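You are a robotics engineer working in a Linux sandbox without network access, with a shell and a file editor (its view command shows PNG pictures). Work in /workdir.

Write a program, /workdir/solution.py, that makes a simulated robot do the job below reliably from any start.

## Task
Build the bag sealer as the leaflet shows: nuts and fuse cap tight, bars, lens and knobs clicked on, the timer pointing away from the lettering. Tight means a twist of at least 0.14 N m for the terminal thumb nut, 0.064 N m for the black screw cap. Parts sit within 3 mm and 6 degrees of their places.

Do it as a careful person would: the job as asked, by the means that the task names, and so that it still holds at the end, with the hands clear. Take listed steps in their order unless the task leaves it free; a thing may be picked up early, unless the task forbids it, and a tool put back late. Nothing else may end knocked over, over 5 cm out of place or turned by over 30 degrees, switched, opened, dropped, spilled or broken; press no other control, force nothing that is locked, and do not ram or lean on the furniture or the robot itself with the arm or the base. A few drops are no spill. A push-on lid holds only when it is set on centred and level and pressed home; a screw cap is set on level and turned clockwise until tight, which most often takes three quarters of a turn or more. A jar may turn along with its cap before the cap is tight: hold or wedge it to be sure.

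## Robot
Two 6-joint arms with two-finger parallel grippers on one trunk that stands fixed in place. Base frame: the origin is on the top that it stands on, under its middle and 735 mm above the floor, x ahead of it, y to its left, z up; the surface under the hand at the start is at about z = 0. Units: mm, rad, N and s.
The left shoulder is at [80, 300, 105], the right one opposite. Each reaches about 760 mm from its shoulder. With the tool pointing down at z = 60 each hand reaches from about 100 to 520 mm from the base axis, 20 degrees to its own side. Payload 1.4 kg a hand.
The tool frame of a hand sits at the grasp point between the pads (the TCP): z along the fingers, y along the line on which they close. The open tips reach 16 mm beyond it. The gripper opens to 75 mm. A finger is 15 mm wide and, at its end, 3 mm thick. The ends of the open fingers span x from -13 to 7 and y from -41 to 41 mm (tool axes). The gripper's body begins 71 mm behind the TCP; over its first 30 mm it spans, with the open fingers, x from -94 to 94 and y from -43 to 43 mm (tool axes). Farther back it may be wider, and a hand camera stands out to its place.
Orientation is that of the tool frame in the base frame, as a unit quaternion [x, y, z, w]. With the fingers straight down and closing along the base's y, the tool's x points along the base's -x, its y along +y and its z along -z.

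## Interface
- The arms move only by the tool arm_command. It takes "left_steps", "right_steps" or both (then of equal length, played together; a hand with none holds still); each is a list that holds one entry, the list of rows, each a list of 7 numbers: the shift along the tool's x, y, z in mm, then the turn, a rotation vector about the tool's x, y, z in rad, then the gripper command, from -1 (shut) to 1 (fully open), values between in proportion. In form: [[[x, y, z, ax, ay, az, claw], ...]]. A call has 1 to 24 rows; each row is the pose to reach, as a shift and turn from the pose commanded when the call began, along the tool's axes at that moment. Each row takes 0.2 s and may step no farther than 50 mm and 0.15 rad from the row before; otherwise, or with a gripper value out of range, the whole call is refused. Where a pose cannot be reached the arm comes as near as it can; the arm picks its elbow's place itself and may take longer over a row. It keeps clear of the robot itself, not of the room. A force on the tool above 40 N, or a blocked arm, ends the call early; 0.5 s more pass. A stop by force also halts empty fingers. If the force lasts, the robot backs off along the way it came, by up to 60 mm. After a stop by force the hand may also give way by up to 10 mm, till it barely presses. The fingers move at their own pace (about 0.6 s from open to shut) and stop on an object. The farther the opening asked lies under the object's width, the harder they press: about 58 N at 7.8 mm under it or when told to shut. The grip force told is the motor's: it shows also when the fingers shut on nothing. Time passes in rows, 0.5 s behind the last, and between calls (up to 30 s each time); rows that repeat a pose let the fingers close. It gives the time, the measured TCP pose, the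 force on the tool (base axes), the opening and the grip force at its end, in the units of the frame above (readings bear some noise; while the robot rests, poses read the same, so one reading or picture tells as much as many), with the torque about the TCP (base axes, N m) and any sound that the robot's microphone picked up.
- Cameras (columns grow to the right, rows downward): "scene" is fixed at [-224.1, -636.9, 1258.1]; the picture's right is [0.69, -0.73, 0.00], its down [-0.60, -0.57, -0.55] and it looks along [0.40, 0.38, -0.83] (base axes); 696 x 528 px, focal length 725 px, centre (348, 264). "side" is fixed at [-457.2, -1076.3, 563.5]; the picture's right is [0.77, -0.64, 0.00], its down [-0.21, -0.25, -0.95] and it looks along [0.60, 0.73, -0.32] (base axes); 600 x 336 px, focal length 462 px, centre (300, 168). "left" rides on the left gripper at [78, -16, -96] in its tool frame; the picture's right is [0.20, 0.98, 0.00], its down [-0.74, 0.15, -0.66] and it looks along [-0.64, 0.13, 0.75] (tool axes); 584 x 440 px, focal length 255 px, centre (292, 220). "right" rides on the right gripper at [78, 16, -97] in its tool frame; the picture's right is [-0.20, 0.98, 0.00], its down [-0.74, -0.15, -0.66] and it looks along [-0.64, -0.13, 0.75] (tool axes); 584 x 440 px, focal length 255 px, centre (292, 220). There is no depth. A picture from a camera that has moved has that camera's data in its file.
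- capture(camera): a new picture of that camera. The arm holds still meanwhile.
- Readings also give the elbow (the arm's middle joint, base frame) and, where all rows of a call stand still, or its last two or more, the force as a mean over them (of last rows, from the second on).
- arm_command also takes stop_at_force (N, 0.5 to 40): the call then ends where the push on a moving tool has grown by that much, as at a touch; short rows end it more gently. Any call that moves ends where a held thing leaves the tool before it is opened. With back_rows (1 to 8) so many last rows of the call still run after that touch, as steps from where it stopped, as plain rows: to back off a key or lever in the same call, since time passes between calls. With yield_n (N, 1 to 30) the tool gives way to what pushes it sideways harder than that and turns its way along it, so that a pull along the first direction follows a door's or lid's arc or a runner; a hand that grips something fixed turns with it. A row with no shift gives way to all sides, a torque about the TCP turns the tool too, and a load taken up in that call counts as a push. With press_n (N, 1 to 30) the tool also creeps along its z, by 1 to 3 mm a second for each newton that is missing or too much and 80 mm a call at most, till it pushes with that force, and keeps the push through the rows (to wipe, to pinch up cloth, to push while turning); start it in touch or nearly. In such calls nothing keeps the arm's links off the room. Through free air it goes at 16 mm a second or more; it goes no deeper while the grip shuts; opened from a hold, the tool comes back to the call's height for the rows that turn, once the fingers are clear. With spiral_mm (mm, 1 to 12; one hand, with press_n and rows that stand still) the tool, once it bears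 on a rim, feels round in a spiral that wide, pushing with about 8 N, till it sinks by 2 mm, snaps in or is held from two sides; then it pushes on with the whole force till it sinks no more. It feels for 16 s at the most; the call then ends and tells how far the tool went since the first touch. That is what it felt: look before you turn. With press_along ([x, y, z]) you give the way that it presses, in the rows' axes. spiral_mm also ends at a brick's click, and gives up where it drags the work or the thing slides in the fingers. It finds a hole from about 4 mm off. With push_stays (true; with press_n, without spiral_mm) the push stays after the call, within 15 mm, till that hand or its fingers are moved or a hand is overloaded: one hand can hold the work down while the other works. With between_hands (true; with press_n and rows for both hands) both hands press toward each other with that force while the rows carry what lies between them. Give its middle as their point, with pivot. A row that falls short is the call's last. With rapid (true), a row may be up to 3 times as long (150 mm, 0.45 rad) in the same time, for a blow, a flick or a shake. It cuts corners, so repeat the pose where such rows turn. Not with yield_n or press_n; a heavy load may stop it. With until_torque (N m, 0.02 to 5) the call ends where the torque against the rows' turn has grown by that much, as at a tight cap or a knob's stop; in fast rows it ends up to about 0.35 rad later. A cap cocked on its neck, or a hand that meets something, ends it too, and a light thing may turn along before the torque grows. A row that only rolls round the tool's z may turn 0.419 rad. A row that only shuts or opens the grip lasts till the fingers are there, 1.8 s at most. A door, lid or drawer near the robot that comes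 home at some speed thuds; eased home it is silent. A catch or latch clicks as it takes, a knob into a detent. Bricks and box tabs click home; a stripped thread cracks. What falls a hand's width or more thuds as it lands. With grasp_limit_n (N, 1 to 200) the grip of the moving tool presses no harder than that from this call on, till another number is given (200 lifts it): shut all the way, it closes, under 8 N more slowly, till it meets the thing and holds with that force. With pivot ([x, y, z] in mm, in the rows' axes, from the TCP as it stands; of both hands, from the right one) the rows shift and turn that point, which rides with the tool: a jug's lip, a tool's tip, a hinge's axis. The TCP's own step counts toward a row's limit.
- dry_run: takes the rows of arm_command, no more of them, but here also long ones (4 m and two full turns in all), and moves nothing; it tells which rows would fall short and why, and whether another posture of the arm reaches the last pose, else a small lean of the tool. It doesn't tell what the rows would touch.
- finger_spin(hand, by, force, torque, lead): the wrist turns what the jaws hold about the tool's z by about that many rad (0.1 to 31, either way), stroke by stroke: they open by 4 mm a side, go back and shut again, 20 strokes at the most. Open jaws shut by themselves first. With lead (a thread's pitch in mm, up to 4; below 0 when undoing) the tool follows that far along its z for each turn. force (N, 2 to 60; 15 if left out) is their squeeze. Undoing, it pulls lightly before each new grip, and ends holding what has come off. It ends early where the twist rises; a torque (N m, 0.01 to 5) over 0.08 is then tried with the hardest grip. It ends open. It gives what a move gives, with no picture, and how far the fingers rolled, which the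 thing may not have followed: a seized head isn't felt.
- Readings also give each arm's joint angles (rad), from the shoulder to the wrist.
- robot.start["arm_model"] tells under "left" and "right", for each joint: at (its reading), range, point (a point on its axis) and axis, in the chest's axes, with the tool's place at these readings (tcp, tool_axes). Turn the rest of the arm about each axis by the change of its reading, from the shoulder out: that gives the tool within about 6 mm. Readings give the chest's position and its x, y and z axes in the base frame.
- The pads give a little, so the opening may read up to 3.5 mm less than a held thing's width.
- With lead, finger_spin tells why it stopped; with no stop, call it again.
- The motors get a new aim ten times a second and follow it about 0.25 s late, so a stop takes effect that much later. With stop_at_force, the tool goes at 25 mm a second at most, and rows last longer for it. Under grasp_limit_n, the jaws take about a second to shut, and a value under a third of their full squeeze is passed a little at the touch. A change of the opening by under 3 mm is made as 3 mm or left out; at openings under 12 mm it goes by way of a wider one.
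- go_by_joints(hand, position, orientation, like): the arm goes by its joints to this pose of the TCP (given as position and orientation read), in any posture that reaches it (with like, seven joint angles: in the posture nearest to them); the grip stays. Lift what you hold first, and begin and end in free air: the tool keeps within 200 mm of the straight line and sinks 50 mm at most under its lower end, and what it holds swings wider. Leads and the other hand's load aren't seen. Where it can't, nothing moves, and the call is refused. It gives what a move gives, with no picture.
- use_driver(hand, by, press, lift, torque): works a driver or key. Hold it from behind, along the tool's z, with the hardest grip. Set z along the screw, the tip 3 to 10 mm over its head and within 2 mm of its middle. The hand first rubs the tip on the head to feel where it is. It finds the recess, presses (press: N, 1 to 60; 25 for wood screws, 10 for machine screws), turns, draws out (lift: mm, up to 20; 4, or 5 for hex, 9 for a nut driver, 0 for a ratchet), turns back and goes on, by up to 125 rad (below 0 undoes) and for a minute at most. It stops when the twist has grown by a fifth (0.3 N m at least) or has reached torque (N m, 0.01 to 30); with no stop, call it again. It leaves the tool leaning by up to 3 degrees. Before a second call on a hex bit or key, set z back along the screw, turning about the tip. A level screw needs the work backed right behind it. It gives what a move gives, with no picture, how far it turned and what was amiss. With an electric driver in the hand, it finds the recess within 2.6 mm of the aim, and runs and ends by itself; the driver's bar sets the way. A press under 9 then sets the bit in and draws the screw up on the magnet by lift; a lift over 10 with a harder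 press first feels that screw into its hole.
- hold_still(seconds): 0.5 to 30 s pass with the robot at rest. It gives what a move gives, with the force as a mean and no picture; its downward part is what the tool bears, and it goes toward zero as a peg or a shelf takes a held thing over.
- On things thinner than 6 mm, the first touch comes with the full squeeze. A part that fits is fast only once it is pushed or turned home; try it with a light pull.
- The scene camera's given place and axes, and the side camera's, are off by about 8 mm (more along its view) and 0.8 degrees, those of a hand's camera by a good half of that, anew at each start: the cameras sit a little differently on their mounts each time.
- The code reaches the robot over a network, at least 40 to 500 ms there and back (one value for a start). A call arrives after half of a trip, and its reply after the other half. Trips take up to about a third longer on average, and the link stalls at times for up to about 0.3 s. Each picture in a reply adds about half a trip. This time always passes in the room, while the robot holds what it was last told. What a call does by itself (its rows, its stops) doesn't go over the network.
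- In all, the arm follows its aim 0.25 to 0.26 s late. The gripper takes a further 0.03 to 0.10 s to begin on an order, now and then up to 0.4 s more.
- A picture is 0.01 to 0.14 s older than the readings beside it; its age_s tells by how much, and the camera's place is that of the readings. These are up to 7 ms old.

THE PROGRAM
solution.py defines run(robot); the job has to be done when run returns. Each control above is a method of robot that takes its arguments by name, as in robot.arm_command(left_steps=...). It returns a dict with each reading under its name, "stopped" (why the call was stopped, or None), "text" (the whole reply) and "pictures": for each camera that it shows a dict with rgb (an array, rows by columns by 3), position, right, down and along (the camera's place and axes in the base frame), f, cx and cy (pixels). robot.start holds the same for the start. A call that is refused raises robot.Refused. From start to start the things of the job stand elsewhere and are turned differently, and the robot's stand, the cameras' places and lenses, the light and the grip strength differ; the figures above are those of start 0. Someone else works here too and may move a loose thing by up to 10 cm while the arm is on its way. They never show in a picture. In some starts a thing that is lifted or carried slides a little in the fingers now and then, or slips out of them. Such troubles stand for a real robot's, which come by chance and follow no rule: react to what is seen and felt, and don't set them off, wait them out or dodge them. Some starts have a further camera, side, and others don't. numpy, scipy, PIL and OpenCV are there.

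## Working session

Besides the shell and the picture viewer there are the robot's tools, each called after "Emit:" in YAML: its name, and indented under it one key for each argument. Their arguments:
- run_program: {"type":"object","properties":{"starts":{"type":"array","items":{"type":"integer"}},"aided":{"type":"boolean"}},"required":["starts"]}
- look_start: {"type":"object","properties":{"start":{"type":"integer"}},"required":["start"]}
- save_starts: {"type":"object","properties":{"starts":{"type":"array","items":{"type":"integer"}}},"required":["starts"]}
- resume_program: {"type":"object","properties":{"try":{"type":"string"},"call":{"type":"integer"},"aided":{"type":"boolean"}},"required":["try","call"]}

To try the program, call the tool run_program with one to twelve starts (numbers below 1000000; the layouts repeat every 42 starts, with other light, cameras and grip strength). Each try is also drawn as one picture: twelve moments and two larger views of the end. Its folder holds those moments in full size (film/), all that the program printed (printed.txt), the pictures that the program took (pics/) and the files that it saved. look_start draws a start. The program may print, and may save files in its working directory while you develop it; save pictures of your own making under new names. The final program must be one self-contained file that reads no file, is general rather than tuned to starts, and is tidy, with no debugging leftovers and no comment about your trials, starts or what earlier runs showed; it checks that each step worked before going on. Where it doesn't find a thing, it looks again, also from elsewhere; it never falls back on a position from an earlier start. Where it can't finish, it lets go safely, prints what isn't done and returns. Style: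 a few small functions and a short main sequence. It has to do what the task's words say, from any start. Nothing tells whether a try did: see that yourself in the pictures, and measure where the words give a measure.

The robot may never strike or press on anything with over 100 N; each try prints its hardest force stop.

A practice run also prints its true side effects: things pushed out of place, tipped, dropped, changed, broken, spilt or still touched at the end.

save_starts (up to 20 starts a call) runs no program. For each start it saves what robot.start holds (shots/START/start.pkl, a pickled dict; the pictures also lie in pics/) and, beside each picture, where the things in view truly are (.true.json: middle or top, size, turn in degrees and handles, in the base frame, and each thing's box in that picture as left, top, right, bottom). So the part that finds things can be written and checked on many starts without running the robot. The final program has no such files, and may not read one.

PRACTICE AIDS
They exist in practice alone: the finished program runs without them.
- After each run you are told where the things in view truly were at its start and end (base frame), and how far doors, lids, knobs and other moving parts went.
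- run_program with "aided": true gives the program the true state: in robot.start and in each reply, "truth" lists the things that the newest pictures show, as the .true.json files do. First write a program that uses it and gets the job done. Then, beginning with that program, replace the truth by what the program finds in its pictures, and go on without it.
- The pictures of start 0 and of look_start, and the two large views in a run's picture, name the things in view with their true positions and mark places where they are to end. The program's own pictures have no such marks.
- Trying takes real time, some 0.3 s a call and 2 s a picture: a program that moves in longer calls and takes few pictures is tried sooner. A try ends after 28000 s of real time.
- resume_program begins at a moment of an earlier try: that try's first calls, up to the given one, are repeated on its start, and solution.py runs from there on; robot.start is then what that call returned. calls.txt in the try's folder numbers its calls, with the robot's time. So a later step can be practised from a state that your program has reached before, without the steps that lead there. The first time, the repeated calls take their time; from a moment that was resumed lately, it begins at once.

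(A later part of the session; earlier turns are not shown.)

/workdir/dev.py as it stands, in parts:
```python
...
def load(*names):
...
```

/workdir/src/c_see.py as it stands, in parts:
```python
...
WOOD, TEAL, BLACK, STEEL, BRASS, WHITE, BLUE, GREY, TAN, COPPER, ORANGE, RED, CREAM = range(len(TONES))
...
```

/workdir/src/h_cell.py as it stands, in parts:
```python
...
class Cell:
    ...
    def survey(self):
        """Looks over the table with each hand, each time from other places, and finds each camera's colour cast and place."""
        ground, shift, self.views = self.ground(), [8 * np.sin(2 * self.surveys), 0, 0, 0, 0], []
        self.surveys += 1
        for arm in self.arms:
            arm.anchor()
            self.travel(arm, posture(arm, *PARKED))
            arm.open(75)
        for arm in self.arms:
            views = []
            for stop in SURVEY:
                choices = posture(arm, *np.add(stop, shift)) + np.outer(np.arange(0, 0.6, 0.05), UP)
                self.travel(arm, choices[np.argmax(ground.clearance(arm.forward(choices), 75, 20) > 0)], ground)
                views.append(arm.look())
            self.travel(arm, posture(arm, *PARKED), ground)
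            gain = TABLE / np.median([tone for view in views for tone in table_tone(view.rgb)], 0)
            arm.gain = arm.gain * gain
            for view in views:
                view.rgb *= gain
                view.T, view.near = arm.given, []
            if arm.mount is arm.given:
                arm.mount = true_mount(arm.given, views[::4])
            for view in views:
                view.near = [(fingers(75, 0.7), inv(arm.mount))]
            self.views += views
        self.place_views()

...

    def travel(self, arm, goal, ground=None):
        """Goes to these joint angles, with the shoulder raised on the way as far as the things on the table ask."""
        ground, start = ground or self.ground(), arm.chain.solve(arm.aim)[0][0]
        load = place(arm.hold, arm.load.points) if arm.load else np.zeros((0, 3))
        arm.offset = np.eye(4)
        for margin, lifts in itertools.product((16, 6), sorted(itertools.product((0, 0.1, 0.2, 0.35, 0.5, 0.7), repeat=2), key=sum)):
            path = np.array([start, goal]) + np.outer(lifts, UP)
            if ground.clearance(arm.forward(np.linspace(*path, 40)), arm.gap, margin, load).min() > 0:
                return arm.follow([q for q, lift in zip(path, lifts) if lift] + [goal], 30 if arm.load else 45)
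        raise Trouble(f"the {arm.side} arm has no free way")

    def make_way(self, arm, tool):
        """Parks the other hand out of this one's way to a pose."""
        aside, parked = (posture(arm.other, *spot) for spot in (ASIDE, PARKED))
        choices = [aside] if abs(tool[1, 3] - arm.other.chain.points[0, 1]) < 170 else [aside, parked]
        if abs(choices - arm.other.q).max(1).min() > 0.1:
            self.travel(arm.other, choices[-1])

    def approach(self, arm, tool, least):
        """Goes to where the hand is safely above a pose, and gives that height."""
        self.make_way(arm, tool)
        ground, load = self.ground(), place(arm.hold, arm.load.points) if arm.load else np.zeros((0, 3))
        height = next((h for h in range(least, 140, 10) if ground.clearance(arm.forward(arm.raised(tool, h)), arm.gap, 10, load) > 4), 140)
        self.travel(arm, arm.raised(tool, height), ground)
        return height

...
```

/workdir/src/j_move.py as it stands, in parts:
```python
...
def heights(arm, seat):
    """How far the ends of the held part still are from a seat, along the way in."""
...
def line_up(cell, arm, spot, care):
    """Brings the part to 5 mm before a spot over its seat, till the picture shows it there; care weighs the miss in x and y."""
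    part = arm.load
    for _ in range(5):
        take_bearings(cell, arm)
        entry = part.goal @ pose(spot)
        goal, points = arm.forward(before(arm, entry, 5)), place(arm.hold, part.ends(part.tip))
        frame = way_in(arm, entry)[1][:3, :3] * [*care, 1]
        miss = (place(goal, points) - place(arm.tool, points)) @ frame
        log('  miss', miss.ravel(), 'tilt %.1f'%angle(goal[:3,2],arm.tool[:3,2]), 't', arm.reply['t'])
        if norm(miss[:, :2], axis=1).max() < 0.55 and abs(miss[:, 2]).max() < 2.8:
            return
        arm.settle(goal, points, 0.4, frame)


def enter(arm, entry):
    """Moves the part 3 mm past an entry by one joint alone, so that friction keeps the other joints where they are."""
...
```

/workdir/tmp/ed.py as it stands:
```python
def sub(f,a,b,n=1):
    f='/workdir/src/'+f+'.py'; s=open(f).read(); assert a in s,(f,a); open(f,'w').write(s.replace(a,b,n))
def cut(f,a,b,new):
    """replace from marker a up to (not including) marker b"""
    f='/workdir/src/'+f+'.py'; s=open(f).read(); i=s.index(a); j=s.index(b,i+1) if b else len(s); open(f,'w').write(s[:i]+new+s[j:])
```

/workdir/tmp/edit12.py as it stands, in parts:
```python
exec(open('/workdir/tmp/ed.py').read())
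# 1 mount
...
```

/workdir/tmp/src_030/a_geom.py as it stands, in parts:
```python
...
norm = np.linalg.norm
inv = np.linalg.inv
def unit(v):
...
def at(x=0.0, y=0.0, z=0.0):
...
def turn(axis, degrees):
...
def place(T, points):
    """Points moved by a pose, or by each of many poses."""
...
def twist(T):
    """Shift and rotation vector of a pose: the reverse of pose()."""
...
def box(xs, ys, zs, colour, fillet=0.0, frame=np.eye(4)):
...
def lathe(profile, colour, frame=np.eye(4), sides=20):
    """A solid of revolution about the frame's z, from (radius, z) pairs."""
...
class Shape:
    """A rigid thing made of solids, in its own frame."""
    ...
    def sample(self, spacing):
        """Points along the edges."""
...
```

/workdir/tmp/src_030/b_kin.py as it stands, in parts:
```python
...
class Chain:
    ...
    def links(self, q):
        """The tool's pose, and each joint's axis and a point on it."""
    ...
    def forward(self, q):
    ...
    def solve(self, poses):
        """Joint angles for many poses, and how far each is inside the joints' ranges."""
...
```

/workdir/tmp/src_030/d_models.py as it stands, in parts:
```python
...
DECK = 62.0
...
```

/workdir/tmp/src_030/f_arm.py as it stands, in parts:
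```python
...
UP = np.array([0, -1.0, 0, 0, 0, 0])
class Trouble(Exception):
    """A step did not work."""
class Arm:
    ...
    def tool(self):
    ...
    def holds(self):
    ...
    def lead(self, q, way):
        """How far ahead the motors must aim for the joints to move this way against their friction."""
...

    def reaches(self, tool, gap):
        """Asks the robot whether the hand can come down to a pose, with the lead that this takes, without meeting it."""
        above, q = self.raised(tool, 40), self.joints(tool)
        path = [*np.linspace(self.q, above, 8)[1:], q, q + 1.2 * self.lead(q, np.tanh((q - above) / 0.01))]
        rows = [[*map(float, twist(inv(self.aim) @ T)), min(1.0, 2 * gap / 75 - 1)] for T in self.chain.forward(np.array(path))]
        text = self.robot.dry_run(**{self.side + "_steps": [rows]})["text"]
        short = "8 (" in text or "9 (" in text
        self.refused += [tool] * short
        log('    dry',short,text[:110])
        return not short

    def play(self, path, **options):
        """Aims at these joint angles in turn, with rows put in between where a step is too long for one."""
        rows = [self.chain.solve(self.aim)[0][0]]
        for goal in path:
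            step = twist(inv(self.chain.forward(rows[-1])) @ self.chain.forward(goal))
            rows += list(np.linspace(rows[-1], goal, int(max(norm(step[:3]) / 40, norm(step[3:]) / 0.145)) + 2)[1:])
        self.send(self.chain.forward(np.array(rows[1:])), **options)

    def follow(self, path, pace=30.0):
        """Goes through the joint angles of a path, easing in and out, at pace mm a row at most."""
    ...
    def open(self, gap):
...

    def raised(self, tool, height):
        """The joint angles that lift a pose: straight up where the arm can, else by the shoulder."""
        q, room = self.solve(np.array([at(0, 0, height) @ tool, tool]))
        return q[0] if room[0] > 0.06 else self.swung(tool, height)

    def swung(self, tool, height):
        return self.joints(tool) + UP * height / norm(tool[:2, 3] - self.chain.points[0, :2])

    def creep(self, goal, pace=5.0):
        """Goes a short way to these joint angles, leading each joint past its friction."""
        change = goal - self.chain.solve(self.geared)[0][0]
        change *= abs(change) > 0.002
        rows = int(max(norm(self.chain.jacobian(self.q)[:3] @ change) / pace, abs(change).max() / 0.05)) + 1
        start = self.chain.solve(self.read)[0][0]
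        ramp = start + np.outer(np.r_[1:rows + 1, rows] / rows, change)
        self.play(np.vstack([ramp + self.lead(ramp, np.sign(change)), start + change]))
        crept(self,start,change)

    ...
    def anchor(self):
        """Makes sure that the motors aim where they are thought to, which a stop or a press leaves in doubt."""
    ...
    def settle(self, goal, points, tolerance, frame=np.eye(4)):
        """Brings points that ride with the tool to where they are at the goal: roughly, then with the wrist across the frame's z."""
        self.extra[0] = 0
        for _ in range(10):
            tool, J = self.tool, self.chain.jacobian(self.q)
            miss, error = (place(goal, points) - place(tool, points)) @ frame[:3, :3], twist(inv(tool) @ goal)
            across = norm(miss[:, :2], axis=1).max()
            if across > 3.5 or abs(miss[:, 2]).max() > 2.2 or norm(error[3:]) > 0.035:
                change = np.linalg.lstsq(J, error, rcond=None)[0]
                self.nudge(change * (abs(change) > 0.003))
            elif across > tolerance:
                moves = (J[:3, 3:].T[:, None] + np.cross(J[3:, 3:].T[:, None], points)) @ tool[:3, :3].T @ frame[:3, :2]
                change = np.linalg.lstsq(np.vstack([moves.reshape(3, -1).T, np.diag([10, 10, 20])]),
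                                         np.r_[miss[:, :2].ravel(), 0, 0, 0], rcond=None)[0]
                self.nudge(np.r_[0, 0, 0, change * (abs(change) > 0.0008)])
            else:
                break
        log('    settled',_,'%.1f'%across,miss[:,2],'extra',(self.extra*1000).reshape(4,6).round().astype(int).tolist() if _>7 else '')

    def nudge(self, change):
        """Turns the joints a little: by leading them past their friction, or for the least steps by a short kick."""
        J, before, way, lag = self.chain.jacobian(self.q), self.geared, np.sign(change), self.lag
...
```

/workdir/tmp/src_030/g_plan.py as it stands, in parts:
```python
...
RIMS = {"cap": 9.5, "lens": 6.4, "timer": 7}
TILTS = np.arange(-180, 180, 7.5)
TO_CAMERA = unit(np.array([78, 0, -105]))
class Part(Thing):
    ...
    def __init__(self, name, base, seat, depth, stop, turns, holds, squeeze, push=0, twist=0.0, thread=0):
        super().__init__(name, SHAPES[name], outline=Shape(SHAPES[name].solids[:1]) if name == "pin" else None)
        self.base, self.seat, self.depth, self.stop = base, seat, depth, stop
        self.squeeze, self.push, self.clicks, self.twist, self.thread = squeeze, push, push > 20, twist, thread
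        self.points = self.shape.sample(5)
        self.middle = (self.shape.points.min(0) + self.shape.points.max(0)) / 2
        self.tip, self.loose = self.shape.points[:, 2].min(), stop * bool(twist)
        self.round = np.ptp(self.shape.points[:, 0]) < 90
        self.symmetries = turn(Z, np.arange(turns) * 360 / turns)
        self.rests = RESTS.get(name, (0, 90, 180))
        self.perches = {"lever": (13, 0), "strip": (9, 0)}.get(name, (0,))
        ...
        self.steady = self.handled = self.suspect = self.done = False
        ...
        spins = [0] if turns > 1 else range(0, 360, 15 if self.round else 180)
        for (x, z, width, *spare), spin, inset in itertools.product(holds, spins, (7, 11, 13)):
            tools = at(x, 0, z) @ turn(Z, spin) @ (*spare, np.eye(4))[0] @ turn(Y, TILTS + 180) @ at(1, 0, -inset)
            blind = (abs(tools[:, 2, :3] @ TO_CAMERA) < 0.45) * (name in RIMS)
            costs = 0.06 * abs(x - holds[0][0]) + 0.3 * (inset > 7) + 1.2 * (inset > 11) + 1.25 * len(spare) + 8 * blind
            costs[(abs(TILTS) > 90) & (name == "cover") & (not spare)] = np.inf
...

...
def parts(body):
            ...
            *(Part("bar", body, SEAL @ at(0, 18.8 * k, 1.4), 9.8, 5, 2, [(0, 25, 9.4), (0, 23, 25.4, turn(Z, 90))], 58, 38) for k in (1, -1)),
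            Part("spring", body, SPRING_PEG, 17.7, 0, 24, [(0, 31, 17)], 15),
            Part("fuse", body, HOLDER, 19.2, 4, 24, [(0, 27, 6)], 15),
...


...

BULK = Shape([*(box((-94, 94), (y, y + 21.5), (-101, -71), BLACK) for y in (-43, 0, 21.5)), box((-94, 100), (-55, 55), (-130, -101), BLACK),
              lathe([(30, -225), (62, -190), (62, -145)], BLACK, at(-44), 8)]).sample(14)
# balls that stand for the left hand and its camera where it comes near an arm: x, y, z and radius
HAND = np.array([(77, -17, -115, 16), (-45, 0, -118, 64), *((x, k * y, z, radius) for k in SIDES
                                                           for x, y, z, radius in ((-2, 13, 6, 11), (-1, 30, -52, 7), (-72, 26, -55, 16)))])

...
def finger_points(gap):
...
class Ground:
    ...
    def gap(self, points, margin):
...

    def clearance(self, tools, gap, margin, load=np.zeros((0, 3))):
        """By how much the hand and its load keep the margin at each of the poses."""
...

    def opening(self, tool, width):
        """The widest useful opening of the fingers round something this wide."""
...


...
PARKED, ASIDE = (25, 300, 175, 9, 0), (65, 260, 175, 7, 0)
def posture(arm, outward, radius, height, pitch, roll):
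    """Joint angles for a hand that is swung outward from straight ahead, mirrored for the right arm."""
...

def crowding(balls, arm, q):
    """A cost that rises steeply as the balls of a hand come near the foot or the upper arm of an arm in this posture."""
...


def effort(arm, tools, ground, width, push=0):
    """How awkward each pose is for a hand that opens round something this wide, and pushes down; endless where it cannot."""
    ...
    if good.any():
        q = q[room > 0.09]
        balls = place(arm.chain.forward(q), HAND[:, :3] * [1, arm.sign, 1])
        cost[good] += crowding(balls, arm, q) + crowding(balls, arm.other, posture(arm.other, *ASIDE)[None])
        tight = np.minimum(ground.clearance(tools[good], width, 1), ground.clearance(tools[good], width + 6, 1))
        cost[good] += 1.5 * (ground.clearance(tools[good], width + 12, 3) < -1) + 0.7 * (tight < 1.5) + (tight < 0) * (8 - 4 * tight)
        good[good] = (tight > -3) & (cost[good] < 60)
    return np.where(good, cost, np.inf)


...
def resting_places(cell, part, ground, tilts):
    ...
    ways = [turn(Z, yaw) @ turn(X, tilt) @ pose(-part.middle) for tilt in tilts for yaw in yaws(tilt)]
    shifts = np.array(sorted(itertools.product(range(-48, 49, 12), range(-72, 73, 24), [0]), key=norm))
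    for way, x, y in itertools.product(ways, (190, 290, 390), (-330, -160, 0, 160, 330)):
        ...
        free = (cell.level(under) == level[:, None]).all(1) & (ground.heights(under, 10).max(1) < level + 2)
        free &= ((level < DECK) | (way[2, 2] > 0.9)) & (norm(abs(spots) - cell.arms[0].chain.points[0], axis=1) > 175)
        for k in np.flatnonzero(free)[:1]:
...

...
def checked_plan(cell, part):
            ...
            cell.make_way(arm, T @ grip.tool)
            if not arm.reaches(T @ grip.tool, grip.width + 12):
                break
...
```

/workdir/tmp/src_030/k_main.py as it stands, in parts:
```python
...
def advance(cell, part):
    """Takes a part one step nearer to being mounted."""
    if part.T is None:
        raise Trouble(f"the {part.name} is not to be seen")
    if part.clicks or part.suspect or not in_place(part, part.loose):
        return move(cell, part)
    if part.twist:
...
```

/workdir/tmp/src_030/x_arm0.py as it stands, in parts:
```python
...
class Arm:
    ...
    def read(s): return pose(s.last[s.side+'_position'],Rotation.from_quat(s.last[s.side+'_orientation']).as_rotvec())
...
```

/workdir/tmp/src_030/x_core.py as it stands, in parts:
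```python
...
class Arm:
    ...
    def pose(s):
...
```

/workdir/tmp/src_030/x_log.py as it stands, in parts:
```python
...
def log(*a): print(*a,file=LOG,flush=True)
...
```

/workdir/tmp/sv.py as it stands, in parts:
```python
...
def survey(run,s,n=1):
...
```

```bash
cd /workdir; cat > tmp/edit14.py <<'EOF'
exec(open('/workdir/tmp/ed.py').read())
# room
cut('g_plan','''BULK = Shape(''','''# balls that''','''BULK = Shape([*(box((-94, 94), (y, y + 21.5), (-101, -71), BLACK) for y in (-43, 0, 21.5)), box((-94, 100), (-55, 55), (-130, -101), BLACK),
              lathe([(30, -225), (62, -190), (62, -145)], BLACK, at(-44), 8)]).sample(14)
# the wrist's motor, which does not roll with the hand
MOTOR = Shape([lathe([(31, 60), (31, 90)], BLACK, at(-44, 0, -166) @ turn(Y, -90), 12)]).sample(14)
''')
cut('g_plan','''    def clearance(self''','''    def opening(''','''    def clearance(self, tools, gap, margin):
        """By how much the fingers keep the margin at each of the poses."""
        return self.gap(place(tools, finger_points(round(gap))), margin) - margin

    def headroom(self, arm, q, margin):
        """By how much the rest of the hand and the wrist keep the margin in each of the postures."""
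        bulk = place(arm.forward(q), BULK), place(arm.forward(q * [1, 1, 1, 1, 1, 0]), MOTOR)
        return self.gap(np.concatenate(bulk, -2), margin) - margin

    def leeway(self, arm, q, margin):
        """The least of the two, and of the same for what the hand holds."""
        tools = arm.forward(q)
        room = np.minimum(self.clearance(tools, arm.gap, margin), self.headroom(arm, q, max(margin, 7)))
        return np.minimum(room, self.gap(place(tools @ arm.hold, arm.load.points), margin) - margin) if arm.load else room

''')
cut('g_plan','''def crowding(''','''def effort(''','''def crowding(arm, q, other=None):
    """A cost that rises steeply as the hand comes near the foot or the upper arm of its own arm, or of the other where that stands aside."""
    balls = place(arm.chain.forward(q), HAND[:, :3] * [1, arm.sign, 1])
    joints = other.chain.links(posture(other, *ASIDE)[None]) if other else arm.chain.links(q)
    foot, shoulder, elbow = joints[2].swapaxes(0, 1)[:3, :, None]
    to_foot = norm(np.maximum(abs(balls - foot * [1, 1, 0]) - [46, 97, 51], 0), axis=2)
    to_limb = [norm(balls - point, axis=2) - (41 if k else 50) for k, point in enumerate(np.linspace(shoulder, elbow, 12))]
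    return np.exp((18 - (np.min([to_foot, *to_limb], 0) - HAND[:, 3]).min(1)) / 5)


''')
cut('g_plan','''        q = q[room > 0.09]
''','''    return np.where(good''','''        q = q[room > 0.09]
        cost[good] += crowding(arm, q) + crowding(arm, q, arm.other) + np.exp(np.minimum(2 - ground.headroom(arm, q, 7) / 2, 9))
        good &= cost < 60
    if good.any():
        tight = np.minimum(ground.clearance(tools[good], width, 1), ground.clearance(tools[good], width + 6, 1))
        cost[good] += 1.5 * (ground.clearance(tools[good], width + 12, 3) < -1) + 0.7 * (tight < 1.5) + (tight < 0) * (8 - 4 * tight)
        good[good] = tight > -3
''')
sub('g_plan','''    shifts = np.array(sorted(''','''    corners = [place(thing.T, thing.shape.points)[:, :2] for thing in (cell.body, *cell.trays)]
    table = ConvexHull(np.vstack([*corners, [(40, -330), (40, 330)]])).equations
    shifts = np.array(sorted(''')
sub('g_plan','''        free &= ((level < DECK)''','''        free &= (under[:, ::4, :2] @ table[:, :2].T + table[:, 2] < 5).all((1, 2))
        free &= ((level < DECK)''')
sub('g_plan','''            if not arm.reaches(T @ grip.tool, grip.width + 12):''','''            if not arm.reaches(cell.route(arm, arm.raised(T @ grip.tool, 40), (16, 6, 0)), T @ grip.tool, grip.width + 12):''')
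# cell
sub('h_cell','''np.argmax(ground.clearance(arm.forward(choices), 75, 20) > 0)], ground)''','''np.argmax(ground.leeway(arm, choices, 20) > 0)])''')
sub('h_cell','''self.travel(arm, posture(arm, *PARKED), ground)''','''self.travel(arm, posture(arm, *PARKED))''')
cut('h_cell','''    def travel(''','''    def make_way(''','''    def route(self, arm, goal):
        """A way to these joint angles, with the elbow opened and the shoulder raised as far as the arm and the things on the table ask."""
        ground, ends = self.ground(), np.array([arm.chain.solve(arm.aim)[0][0], goal])
        detours = [np.maximum(ends - [0, 0, bend, 0, 0, 0], np.minimum(ends, 0.15)) for bend in (0, 0.25, 0.5)]
        detour = detours[np.argmin([crowding(arm, np.linspace(*way, 20)).max() + k for k, way in enumerate(detours)])]
        for margin, lifts in itertools.product((16, 6), sorted(itertools.product((0, 0.1, 0.2, 0.35, 0.5, 0.7), repeat=2), key=sum)):
            corners = np.vstack([ends[0], detour, ends[1]]) + np.outer(np.repeat(lifts, 2), UP)
            if ground.leeway(arm, np.vstack([np.linspace(*corners[k:k + 2], n) for k, n in enumerate((4, 40, 4))]), margin).min() > 0:
                return [q for last, q in itertools.pairwise([ends[0], *corners, goal]) if (q != last).any()]
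        raise Trouble(f"the {arm.side} arm has no free way")

    def travel(self, arm, goal):
        arm.offset = np.eye(4)
        arm.follow(self.route(arm, goal), 30 if arm.load else 45)
        arm.anchor()

''')
cut('h_cell','''        ground, load = self.ground(), place(''','''        return height''','''        ground = self.ground()
        height = next((h for h in range(least, 140, 10) if ground.leeway(arm, arm.raised(tool, h), 10) > 4), 140)
        self.travel(arm, arm.raised(tool, height))
''')
EOF
python3 tmp/edit14.py; cat > tmp/t18.py <<'EOF'
from sv import *
c=survey('030',16); t0=time.time()
for k in range(10): g=c.ground()
print((time.time()-t0)/10)
t0=time.time(); g.heights(np.zeros((1,3)),16); print(time.time()-t0)
EOF
cd tmp; OMP_NUM_THREADS=1 python3 t18.py
```

```text
0.03745756149291992
0.004733562469482422
```

```bash
cd /workdir; cat > tmp/edit14.py <<'EOF'
exec(open('/workdir/tmp/ed.py').read())
sub('g_plan','''arm.raised(T @ grip.tool, 40), (16, 6, 0)), T''','''arm.raised(T @ grip.tool, 40)), T''')
cut('f_arm','''    def reaches(''','''    def play(''','''    def reaches(self, route, tool, gap):
        """Asks the robot whether the hand can come down from a route to a pose, with the lead that this takes, without meeting it."""
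        route, q = np.array([self.q, *route]), self.joints(tool)
        marks = np.cumsum([0, *norm(np.diff(route, axis=0), axis=1)])
        path = np.transpose([np.interp(np.linspace(0, marks[-1], 15)[1:], marks, angles) for angles in route.T])
        path = np.vstack([path, q, q + 1.2 * self.lead(q, np.tanh((q - route[-1]) / 0.01))])
        steps = np.array([twist(inv(self.aim) @ T) for T in self.chain.forward(path)])
        for last, step in itertools.pairwise(steps[:, 3:]):
            step[:] = min(step, step - 2 * np.pi * unit(step), key=lambda same: norm(same - last))
        rows = [[*map(float, step), min(1.0, 2 * gap / 75 - 1)] for step in steps]
        text = self.robot.dry_run(**{self.side + "_steps": [rows]})["text"]
        short = "15 (" in text or "16 (" in text
        self.refused += [tool] * short
        log('    dry',short,text[:150])
        return not short

''')
cut('f_arm','''    def raised(''','''    def creep(''','''    def raised(self, tool, height):
        """The joint angles that lift a pose: straight up where the arm can, curving away from its foot if that is near, else by the shoulder."""
        outward = (tool[:3, 3] - self.chain.points[0]) * [1, 1, 0]
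        away = np.clip(5 - norm(outward) / 30, 0, 1) * height * min(height / 80, 0.5) * unit(outward)
        q, room = self.solve(np.array([pose(height * Z + away) @ tool, tool]))
        return q[0] if room[0] > 0.06 else q[1] + UP * height / norm(outward)

''')
sub('f_arm','''            else:
                break
        log('    settled',_,'%.1f'%across,miss[:,2],'extra',(self.extra*1000).reshape(4,6).round().astype(int).tolist() if _>7 else '')
''','''            else:
                log('    settled',_,'%.1f'%across,miss[:,2])
                return
        log('    UNSETTLED','%.1f'%across,miss[:,2],'extra',(self.extra*1000).reshape(4,6).round().astype(int).tolist())
        self.anchor()
''')
sub('j_move','''        arm.settle(goal, points, 0.4, frame)
''','''        arm.settle(goal, points, 0.4, frame)
    if abs(miss).max() > 5:
        raise Trouble(f"the {part.name} does not come over its place")
''')
sub('g_plan','[(0, 31, 17)], 15)','[(0, 31, 17), (0, 36, 17)], 15)')
EOF
python3 tmp/edit14.py; grep -n swung src/[a-k]_*.py; cat > tmp/t13.py <<'EOF'
from sv import *
import sys
for a in sys.argv[1:]:
  run,s=a.split(':'); c=survey(run,int(s)); p=c.P['spring']
  for q in c.parts:
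    if q is p: break
    q.done,q.T=True,q.goal
  print(a,p.T[:3,3],c.body.T[:3,3]); g=c.ground(p); np.set_printoptions(precision=2,suppress=True)
  for arm in c.arms:
    R=[]
    for i,gr in enumerate(p.grips):
        tools=p.T@p.symmetries@gr.tool; e=effort(arm,tools,g,17)
        for k in np.flatnonzero(np.isfinite(e)):
            q=arm.joints(tools[k])[None]; q2=np.array([arm.raised(tools[k],h) for h in (14,40,70)])
            R.append((e[k],gr.cost,gr.contact[2],TILTS[i%48],k*15,q[0],crowding(arm,q),crowding(arm,q2),crowding(arm,q,arm.other),g.headroom(arm,q,7)))
    for r in sorted(R,key=lambda r:r[0]+r[1])[:5]: print(arm.side,'%.1f %.1f'%r[:2],*r[2:])
EOF
cd tmp; OMP_NUM_THREADS=1 python3 t13.py 030:16 030:25 030:27 028:14 028:17 028:18 028:19 030:13 025:5
```

```text
src/g_plan.py:175:    """Joint angles for a hand that is swung outward from straight ahead, mirrored for the right arm."""
030:16 [112.8 243.8  -0.5] [301.2  58.7   0. ]
left 26.4 1.5 36 22.5 0 [ 0.33 -0.17  2.45  1.24  1.42  0.31] [24.93] [15.25  0.65  5.72] [0.] [13.42]
left 26.7 1.5 31 22.5 0 [ 0.33 -0.16  2.46  1.21  1.42  0.31] [25.2] [17.36  0.47  4.74] [0.] [8.42]
left 30.7 0.3 36 22.5 0 [ 0.33 -0.17  2.45  1.23  1.42  0.31] [29.21] [19.36  0.65  6.2 ] [0.] [11.58]
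left 29.8 1.5 36 15.0 0 [ 0.37 -0.33  2.49  1.22  1.45  0.36] [28.56] [16.8   0.78 26.22] [0.] [75.85]
left 31.2 0.3 31 22.5 0 [ 0.33 -0.16  2.47  1.21  1.42  0.31] [29.52] [20.38  0.46  4.99] [0.] [6.58]
030:25 [153.87 259.98  -0.5 ] [268.82  48.77  -0.  ]
left 1.0 0.0 36 7.5 15 [ 0.12 -0.35  2.48  1.13  1.48  0.35] [0.56] [0.33 0.01 0.  ] [0.] [63.25]
left 1.0 0.0 36 15.0 15 [ 0.08 -0.2   2.42  1.16  1.45  0.29] [0.35] [0.15 0.01 0.  ] [0.] [53.92]
left 1.1 0.0 31 7.5 15 [ 0.12 -0.34  2.49  1.1   1.48  0.35] [0.71] [0.33 0.01 0.  ] [0.] [58.25]
left 1.1 0.0 31 15.0 15 [ 0.08 -0.19  2.44  1.13  1.45  0.29] [0.47] [0.18 0.01 0.  ] [0.] [48.92]
left 1.1 0.0 31 22.5 30 [-0.09 -0.09  2.43  1.16  1.37  0.37] [0.13] [0.13 0.01 0.  ] [0.] [59.97]
right 2.9 0.0 36 -37.5 75 [1.42 0.74 1.21 0.51 1.61 0.17] [0.] [0. 0. 0.] [1.38] [32.54]
right 3.0 0.0 36 -45.0 60 [1.47 0.67 1.39 0.32 1.84 0.39] [0.] [0. 0. 0.] [0.79] [16.45]
right 2.7 0.3 36 -37.5 75 [1.42 0.72 1.22 0.52 1.61 0.17] [0.] [0. 0. 0.] [1.18] [35.71]
right 3.1 0.0 31 -45.0 60 [1.47 0.67 1.4  0.3  1.84 0.39] [0.] [0. 0. 0.] [0.86] [11.45]
right 3.2 0.0 36 -45.0 75 [1.42 0.64 1.45 0.25 1.62 0.16] [0.] [0. 0. 0.] [1.08] [16.47]
030:27 [155.3  342.14  -0.5 ] [252.82 121.19   0.  ]
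left 0.5 0.0 36 7.5 60 [-0.61 -0.32  2.45  1.12  1.57  0.42] [0.12] [0.08 0.   0.  ] [0.] [78.86]
left 0.6 0.0 31 7.5 60 [-0.61 -0.31  2.47  1.09  1.57  0.42] [0.16] [0.08 0.   0.  ] [0.] [73.86]
left 0.7 0.0 31 15.0 60 [-0.65 -0.17  2.41  1.13  1.53  0.37] [0.09] [0.03 0.   0.  ] [0.] [74.78]
left 0.7 0.0 36 15.0 60 [-0.65 -0.17  2.4   1.15  1.53  0.37] [0.07] [0.03 0.   0.  ] [0.] [79.78]
left 0.8 0.0 31 15.0 75 [-0.77 -0.21  2.45  1.12  1.49  0.51] [0.16] [0.15 0.   0.  ] [0.] [52.04]
028:14 [156.44 303.27  -0.5 ] [275.09  59.5    0.  ]
left 1.8 0.0 31 22.5 30 [-0.31 -0.03  2.37  1.24  1.48  0.26] [0.52] [0.21 0.1  0.52] [0.] [49.68]
left 1.8 0.0 36 15.0 30 [-0.28 -0.18  2.42  1.22  1.5   0.29] [0.91] [0.44 0.15 0.91] [0.] [69.48]
left 1.9 0.0 36 22.5 30 [-0.31 -0.04  2.36  1.26  1.48  0.26] [0.43] [0.35 0.13 0.43] [0.] [54.68]
left 1.9 0.0 31 15.0 30 [-0.28 -0.18  2.43  1.2   1.5   0.29] [1.02] [0.46 0.11 1.02] [0.] [64.48]
left 1.9 0.0 31 22.5 45 [-0.44 -0.06  2.4   1.23  1.44  0.38] [0.64] [0.51 0.12 0.64] [0.] [49.68]
028:17 [139.16 253.48  -0.5 ] [265.41  45.68   0.  ]
left 1.6 0.0 31 22.5 15 [ 0.12 -0.1   2.44  1.18  1.43  0.34] [0.52] [0.47 0.05 0.01] [0.] [38.86]
left 1.7 0.0 36 22.5 15 [ 0.12 -0.11  2.42  1.2   1.43  0.34] [0.57] [0.49 0.07 0.57] [0.] [43.86]
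left 1.5 0.3 31 22.5 15 [ 0.11 -0.1   2.42  1.2   1.43  0.34] [0.41] [0.37 0.05 0.41] [0.] [30.41]
left 1.7 0.3 36 22.5 15 [ 0.11 -0.11  2.41  1.22  1.43  0.34] [0.49] [0.37 0.07 0.49] [0.] [35.41]
left 2.2 0.0 31 30.0 15 [0.08 0.05 2.39 1.21 1.4  0.3 ] [0.56] [0.35 0.05 0.13] [0.] [30.34]
right 3.9 0.3 36 -37.5 60 [1.47 0.74 1.2  0.6  1.8  0.34] [0.] [0. 0. 0.] [2.28] [35.72]
right 4.3 0.0 36 -45.0 75 [1.44 0.62 1.48 0.26 1.64 0.09] [0.] [0. 0. 0.] [1.96] [16.48]
right 4.4 0.0 36 -45.0 90 [ 1.38  0.63  1.48  0.26  1.42 -0.13] [0.] [0. 0. 0.] [2.15] [16.48]
right 4.5 0.0 31 -45.0 90 [ 1.38  0.63  1.49  0.24  1.42 -0.13] [0.] [0. 0. 0.] [2.19] [11.48]
right 4.3 0.3 36 -45.0 60 [1.49 0.64 1.43 0.35 1.86 0.32] [0.] [0. 0. 0.] [2.01] [19.3]
028:18 [139.3 246.7  -0.5] [262.5   64.02  -0.  ]
left 1.5 0.0 31 15.0 15 [ 0.21 -0.26  2.48  1.13  1.48  0.44] [0.8] [0.8  0.02 0.  ] [0.] [12.78]
left 1.6 0.0 36 15.0 0 [ 0.33 -0.23  2.44  1.15  1.51  0.3 ] [0.91] [0.35 0.01 0.  ] [0.] [17.77]
left 1.7 0.0 36 15.0 15 [ 0.21 -0.27  2.47  1.15  1.48  0.44] [1.] [0.83 0.02 0.  ] [0.] [17.78]
left 1.4 0.3 36 15.0 0 [ 0.33 -0.23  2.42  1.17  1.52  0.3 ] [0.68] [0.28 0.01 0.  ] [0.] [21.64]
left 1.5 0.3 31 15.0 15 [ 0.21 -0.26  2.47  1.15  1.48  0.43] [0.8] [0.69 0.02 0.  ] [0.] [16.64]
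right 3.1 0.0 36 -37.5 60 [1.46 0.72 1.24 0.57 1.79 0.38] [0.] [0. 0. 0.] [1.58] [32.54]
right 3.2 0.0 31 -37.5 60 [1.46 0.72 1.25 0.55 1.79 0.38] [0.] [0. 0. 0.] [1.6] [27.54]
right 3.7 0.0 36 -37.5 75 [1.42 0.69 1.3  0.5  1.62 0.14] [0.] [0. 0. 0.] [2.15] [32.54]
right 3.7 0.0 31 -37.5 75 [1.42 0.69 1.31 0.48 1.62 0.14] [0.] [0. 0. 0.] [2.18] [27.54]
right 3.8 0.0 36 -45.0 60 [1.48 0.63 1.46 0.31 1.85 0.37] [0.] [0. 0. 0.] [1.59] [16.47]
028:19 [150.53 281.58  -0.5 ] [304.    70.43   0.  ]
left 1.0 0.0 36 15.0 30 [-0.14 -0.26  2.46  1.14  1.48  0.35] [0.32] [0.27 0.01 0.  ] [0.] [69.47]
left 1.0 0.0 31 15.0 30 [-0.14 -0.25  2.48  1.11  1.48  0.35] [0.4] [0.25 0.01 0.  ] [0.] [64.47]
left 1.2 0.0 36 22.5 30 [-0.17 -0.11  2.41  1.16  1.45  0.3 ] [0.23] [0.11 0.01 0.  ] [0.] [54.68]
left 1.0 0.3 31 15.0 30 [-0.14 -0.25  2.46  1.13  1.48  0.35] [0.32] [0.22 0.01 0.  ] [0.] [68.34]
left 1.3 0.0 31 22.5 30 [-0.17 -0.1   2.43  1.14  1.45  0.3 ] [0.29] [0.13 0.01 0.  ] [0.] [49.68]
right 2.9 0.3 36 -45.0 90 [ 1.35  0.73  1.29  0.33  1.39 -0.15] [0.] [0. 0. 0.] [0.55] [19.34]
right 3.2 0.0 36 -45.0 90 [ 1.35  0.74  1.27  0.33  1.39 -0.15] [0.] [0. 0. 0.] [0.87] [16.51]
right 3.3 0.0 36 -45.0 75 [1.4  0.74 1.28 0.33 1.61 0.07] [0.] [0. 0. 0.] [0.96] [16.5]
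right 3.1 0.3 36 -45.0 75 [1.4  0.72 1.29 0.33 1.61 0.07] [0.] [0. 0. 0.] [0.73] [19.33]
right 3.1 0.3 36 -37.5 90 [ 1.36  0.85  1.    0.63  1.41 -0.16] [0.] [0. 0. 0.] [1.36] [35.75]
030:13 [129.91 220.18  -0.5 ] [255.03  17.66   0.  ]
left 7.4 0.0 36 30.0 225 [ 1.66 -0.14  2.51  1.22  1.91 -0.66] [6.14] [3.3  0.05 4.15] [0.] [34.83]
left 7.4 0.3 36 22.5 0 [ 0.43 -0.06  2.37  1.26  1.43  0.37] [5.56] [3.26 0.05 0.21] [0.] [6.67]
left 7.6 0.3 36 15.0 0 [ 0.48 -0.2   2.42  1.22  1.47  0.44] [6.53] [3.98 0.06 0.96] [0.] [21.64]
left 7.6 0.3 31 15.0 0 [ 0.48 -0.19  2.43  1.2   1.47  0.44] [6.64] [4.53 0.07 0.01] [0.] [16.64]
left 6.4 1.5 36 22.5 0 [ 0.43 -0.06  2.36  1.27  1.44  0.37] [4.75] [2.52 0.05 0.19] [0.] [8.52]
right 12.9 0.0 36 -37.5 15 [1.57 0.95 0.78 1.23 2.19 1.21] [0.] [0. 0. 0.] [10.44] [32.58]
right 13.1 0.0 31 -37.5 15 [1.57 0.95 0.8  1.21 2.19 1.21] [0.] [0. 0. 0.] [10.65] [27.58]
right 13.4 0.0 31 -30.0 15 [1.53 1.02 0.63 1.33 2.06 1.19] [0.] [0. 0. 0.] [10.75] [43.58]
right 13.5 0.0 36 -45.0 15 [1.61 0.9  0.91 1.13 2.33 1.22] [0.] [0. 0. 0.] [10.51] [16.52]
right 13.7 0.0 31 -45.0 15 [1.61 0.9  0.92 1.11 2.33 1.22] [0.] [0. 0. 0.] [10.73] [11.52]
025:5 [134.73 349.81  -0.5 ] [320.05 132.34   0.  ]
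left 3.4 0.3 36 15.0 60 [-0.79 -0.22  2.42  1.19  1.51  0.24] [2.65] [1.67 0.04 0.  ] [0.] [83.64]
left 3.5 0.3 31 22.5 60 [-0.82 -0.06  2.38  1.2   1.49  0.21] [2.4] [1.59 0.03 1.63] [0.] [63.67]
left 3.9 0.0 31 22.5 60 [-0.82 -0.06  2.4   1.18  1.49  0.21] [2.8] [1.85 0.04 1.95] [0.] [59.98]
left 3.6 0.3 36 22.5 60 [-0.82 -0.07  2.37  1.22  1.49  0.21] [2.4] [1.57 0.03 1.43] [0.] [68.67]
left 4.0 0.0 36 22.5 60 [-0.82 -0.07  2.38  1.21  1.49  0.21] [2.8] [1.84 0.03 1.79] [0.] [64.98]
```

```bash
cd /workdir; cat > tmp/edit14.py <<'EOF'
exec(open('/workdir/tmp/ed.py').read())
sub('f_arm','UP * height / norm(outward)','UP * height / max(norm(outward), 150)')
sub('g_plan','''            costs = 0.06 * abs(x - holds[0][0]) + 0.3 * (inset > 7) + 1.2 * (inset > 11) + 1.25 * len(spare) + 8 * blind''',
'''            costs = 0.06 * abs(x - holds[0][0]) + (1.25 if spare else 0.1 * abs(z - holds[0][1])) + extra + 8 * blind''')
sub('g_plan','''spin, inset in itertools.product(holds, spins, (7, 11, 13)):''','''spin, (inset, extra) in itertools.product(holds, spins, INSETS.items()):''')
sub('g_plan','''TILTS = np''','''# how far beyond the TCP the pads may take hold, and the cost of each
INSETS = {7: 0, 11: 0.3, 13: 1.5}
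TILTS = np''')
sub('k_main','''    if part.T is None:
        raise Trouble(f"the {part.name} is not to be seen")''','''    if part.T is None:
        for other in cell.parts:
            other.T = other.T if other.done else None
        raise Trouble(f"the {part.name} is not to be seen")''')
EOF
python3 tmp/edit14.py; awk '/== lever/,/== pin/' runs/030_start22/log.txt | grep -v "settled\|dry\|see h\|still\|down \|RES\|locate\|measure" | cut -c1-190 | head -90
```

```text
== lever t 1828.0 cpu 213
plan lever left take 1.6 on 5.6 direct inf spots 8 contact [60.   0.   3.5] tilt 15.0 inset 11
  gap 25.5 width 25.4 52.2
  TRUE lever (array([ 184.6,  122.7, -100.8]), 0, np.float64(13.0))
plan lever right take 0.4 on 0.6 direct 1.0 spots 0 contact [60.   0.   3.5] tilt 0.0 inset 7
  gap 25.7 width 25.4 51.9
  miss [ 0.5 -2.5 -0.4  0.5 -2.3 -0.3] tilt 0.3 t 1914.0
  miss [-0.1 -0.   0.8 -0.1 -0.1  0.1] tilt 0.7 t 1921.2
  lined [ 0.6  0.3 29.5] tilt 2.4 yaw 0.3 F [-0.5 -0.4 -0.6] gap 25.7
  entered [-0.5  0.6 21.7] tilt 0.2 yaw 0.1 F [-0.2 -1.1  0.5] gap 25.7
  slid [-2.9  0.3 13.3] tilt 0.8 yaw -0.1 F [-1.  -0.4 -1.5] gap 25.7
  looked [-3.8  0.5 14. ] tilt 1.2 yaw -0.2 F [-1.  -0.4 -1.5] gap 25.7
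  TRUE lever (array([-8.3,  0.9, 11.2]), 9, np.float64(0.0))
  miss [ 4.4 -0.1  0.2  4.4 -0.2  0.2] tilt 1.0 t 1927.4
  miss [ 1.5 -0.4 -1.2  1.4 -0.2 -0.9] tilt 0.6 t 1934.7
  miss [ 0.8 -0.1 -1.3  0.6  0.1 -0.7] tilt 0.7 t 1942.1
  miss [-0.8 -0.   0.2 -0.7 -0.   0. ] tilt 0.7 t 1947.9
  miss [-0.1 -0.1 -0.5 -0.2 -0.1 -0.2] tilt 0.7 t 1952.0
  over bed [1.4 0.  6.3] tilt 1.2 yaw 0.1 F [ 0.5 -0.7 -1.1] gap 25.7
  entered bed [2.  0.3 1.7] tilt 0.8 yaw 0.2 F [-3.   1.4  4.5] gap 25.7
  TRUE lever (array([-1.8, -0.8, -0.8]), 8, np.float64(-1.0))
  rocked [1.9 0.2 0.3] tilt 1.7 yaw -0.0 F [3.3 0.9 5.2] gap 25.7
  TRUE lever (array([-1.8, -0.8,  0.2]), 8, np.float64(-1.0))
  rocked [2.6 0.8 2.3] tilt 0.5 yaw -0.1 F [-2.2 -0.   3.6] gap 25.7
  TRUE lever (array([-1.8, -0.8, -0.8]), 6, np.float64(-1.0))
  rocked [ 1.7 -0.1  1.8] tilt 0.8 yaw -0.1 F [1.5 0.4 6. ] gap 25.7
  TRUE lever (array([-1.8, -0.8, -0.8]), 7, np.float64(-1.0))
  bedded [ 2.8 -0.8  2.5] tilt 0.5 yaw 0.7 F [ 0.5 -0.2  0. ] gap 25.7
  TRUE lever (array([-1.8, -0.8, -0.8]), 7, np.float64(-1.0))
  TRUE lever (array([-1.8, -0.8, -0.8]), 8, np.float64(-1.0))
  inspect 0.56 0.58 [ 1.9 -0.4  2.4 -0.1  1.1 -0.2] [ 2.3 -0.6  1.8 -0.  -0.2  0.1]
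  TRUE lever (array([-1.8, -0.8, -0.8]), 8, np.float64(-1.0))
plan lever left take 1.4 on 1.8 direct 3.2 spots 0 contact [60.   0.   3.5] tilt -30.0 inset 7
TROUBLE the fingers did not get round the lever
body 0.54 [250. -26.] -102
calibrated 0.3347975304837646
tray 0.94 [366. 280.] -90
tray 0.95 [ 350. -358.] -90
calibrated 0.6659546954911807
leaflet 0.79 [518. -44.] [523.9 -43.6]
plan lever right take 2.2 on 2.3 direct 4.5 spots 0 contact [60.   0.   3.5] tilt -30.0 inset 7
  gap 25.5 width 25.4 52.5
  miss [ 2.3 -2.2  1.5  2.2 -1.3  3.6] tilt 2.1 t 2128.6
  miss [1.  1.4 1.7 0.9 2.3 2.8] tilt 1.7 t 2146.0
  miss [ 1.  -2.6  0.8  0.9 -2.7  1.7] tilt 1.1 t 2164.0
  miss [0.1 0.9 2.1 0.1 1.2 2.4] tilt 1.0 t 2174.8
  miss [ 0.4 -3.7  1.   0.3 -4.   2. ] tilt 1.5 t 2192.2
  lined [-1.1  1.6 29.2] tilt 1.0 yaw 0.1 F [-0.6  1.5 -2.5] gap 25.5
  entered [-1.5  1.4 22.1] tilt 1.3 yaw -0.2 F [-2.5  2.5  1. ] gap 25.5
  slid [-0.5  2.3 20.3] tilt 0.6 yaw -0.4 F [-0.6 -1.2  4.7] gap 25.5
  slid [-0.5  1.5 18.6] tilt 0.5 yaw -0.3 F [-0.1  1.2  2.9] gap 25.5
  slid [-0.1  2.1 18.3] tilt 0.5 yaw -0.1 F [ 0.1 -1.2  3.3] gap 25.5
    SLID 0.48 [-1.  -0.2 -0.3 -0.9  4.6 -0.3]
    SLID 0.51 [ 0.8  0.6 -1.4  0.1  5.6  0.9]
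  looked [-2.9  2.9 26. ] tilt 5.8 yaw -0.8 F [ 0.1 -1.2  3.3] gap 25.5
  TRUE lever (array([-5.4,  1.5, 13.2]), 4, np.float64(-1.0))
  miss [ 3.8 -8.5 -1.5  3.5 -7.7  7.1] tilt 8.6 t 2218.5
  miss [ 0.2 -0.5  0.9  0.1 -0.5  1.4] tilt 0.5 t 2236.2
  lined [-0.2  0.7 28.9] tilt 1.2 yaw 0.2 F [ 0.8 -0.3 -0.7] gap 25.5
  entered [-1.3  1.5 22. ] tilt 1.2 yaw -0.1 F [-1.1  0.  -1.7] gap 25.5
  slid [-5.7  1.  13.1] tilt 1.9 yaw -0.6 F [ 0.4 -1.  -2. ] gap 25.5
  looked [-5.   0.9 13. ] tilt 1.7 yaw -0.1 F [ 0.4 -1.  -2. ] gap 25.5
  TRUE lever (array([-6.1,  0.3,  8.2]), 8, np.float64(-1.0))
  miss [ 8.5 -0.5  0.3  8.  -0.3  1.9] tilt 1.7 t 2242.8
  miss [ 3.5 -0.3 -2.2  2.9 -0.1  0.1] tilt 2.5 t 2260.3
  miss [ 0.8 -0.4 -0.4  0.6 -0.5  0.1] tilt 0.9 t 2274.4
  miss [ 2.3 -0.4  2.5  2.1 -0.3  3.2] tilt 0.7 t 2292.0
  miss [ 3.5 -0.3  1.6  3.4 -0.3  1.9] tilt 0.5 t 2309.8
  over bed [-1.   1.3  4.9] tilt 1.0 yaw 0.0 F [ 0.1  1.5 -0.9] gap 25.5
  entered bed [-0.9  0.5  1.6] tilt 0.5 yaw -0.1 F [-4.   4.3  3.2] gap 25.5
  TRUE lever (array([ 1.1, -0.2,  1.2]), 9, np.float64(0.0))
  rocked [-0.2  1.3  1.8] tilt 0.7 yaw 0.0 F [-0.3  0.   2.8] gap 25.5
  TRUE lever (array([ 1.1, -0.2,  1.2]), 10, np.float64(0.0))
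  rocked [-0.2  0.6 -0.1] tilt 0.1 yaw -0.3 F [-9.3  2.8  5.9] gap 25.5
  TRUE lever (array([ 1.3, -1.1,  1.2]), 9, np.float64(-1.0))
  rocked [0.2 1.8 1.6] tilt 0.4 yaw -0.3 F [-3.8 -0.3  5.2] gap 25.5
  TRUE lever (array([ 1.3, -1.1,  1.2]), 9, np.float64(-1.0))
  bedded [ 1.6 -0.1  1.5] tilt 0.2 yaw -0.4 F [-1.9 -0.7 -0.9] gap 25.5
  TRUE lever (array([ 1.3, -1.1,  1.2]), 9, np.float64(-1.0))
  TRUE lever (array([ 0.4, -1.3,  1.2]), 10, np.float64(-1.0))
  inspect 0.67 0.68 [ 0.3 -0.2  1.  -0.   0.3 -0.7] [-0.8  0.5  2.2 -0.2  0.2 -0.7]
  TRUE lever (array([ 0.4, -1.3,  1.2]), 10, np.float64(-1.0))
== pin t 2342.5 cpu 258
```

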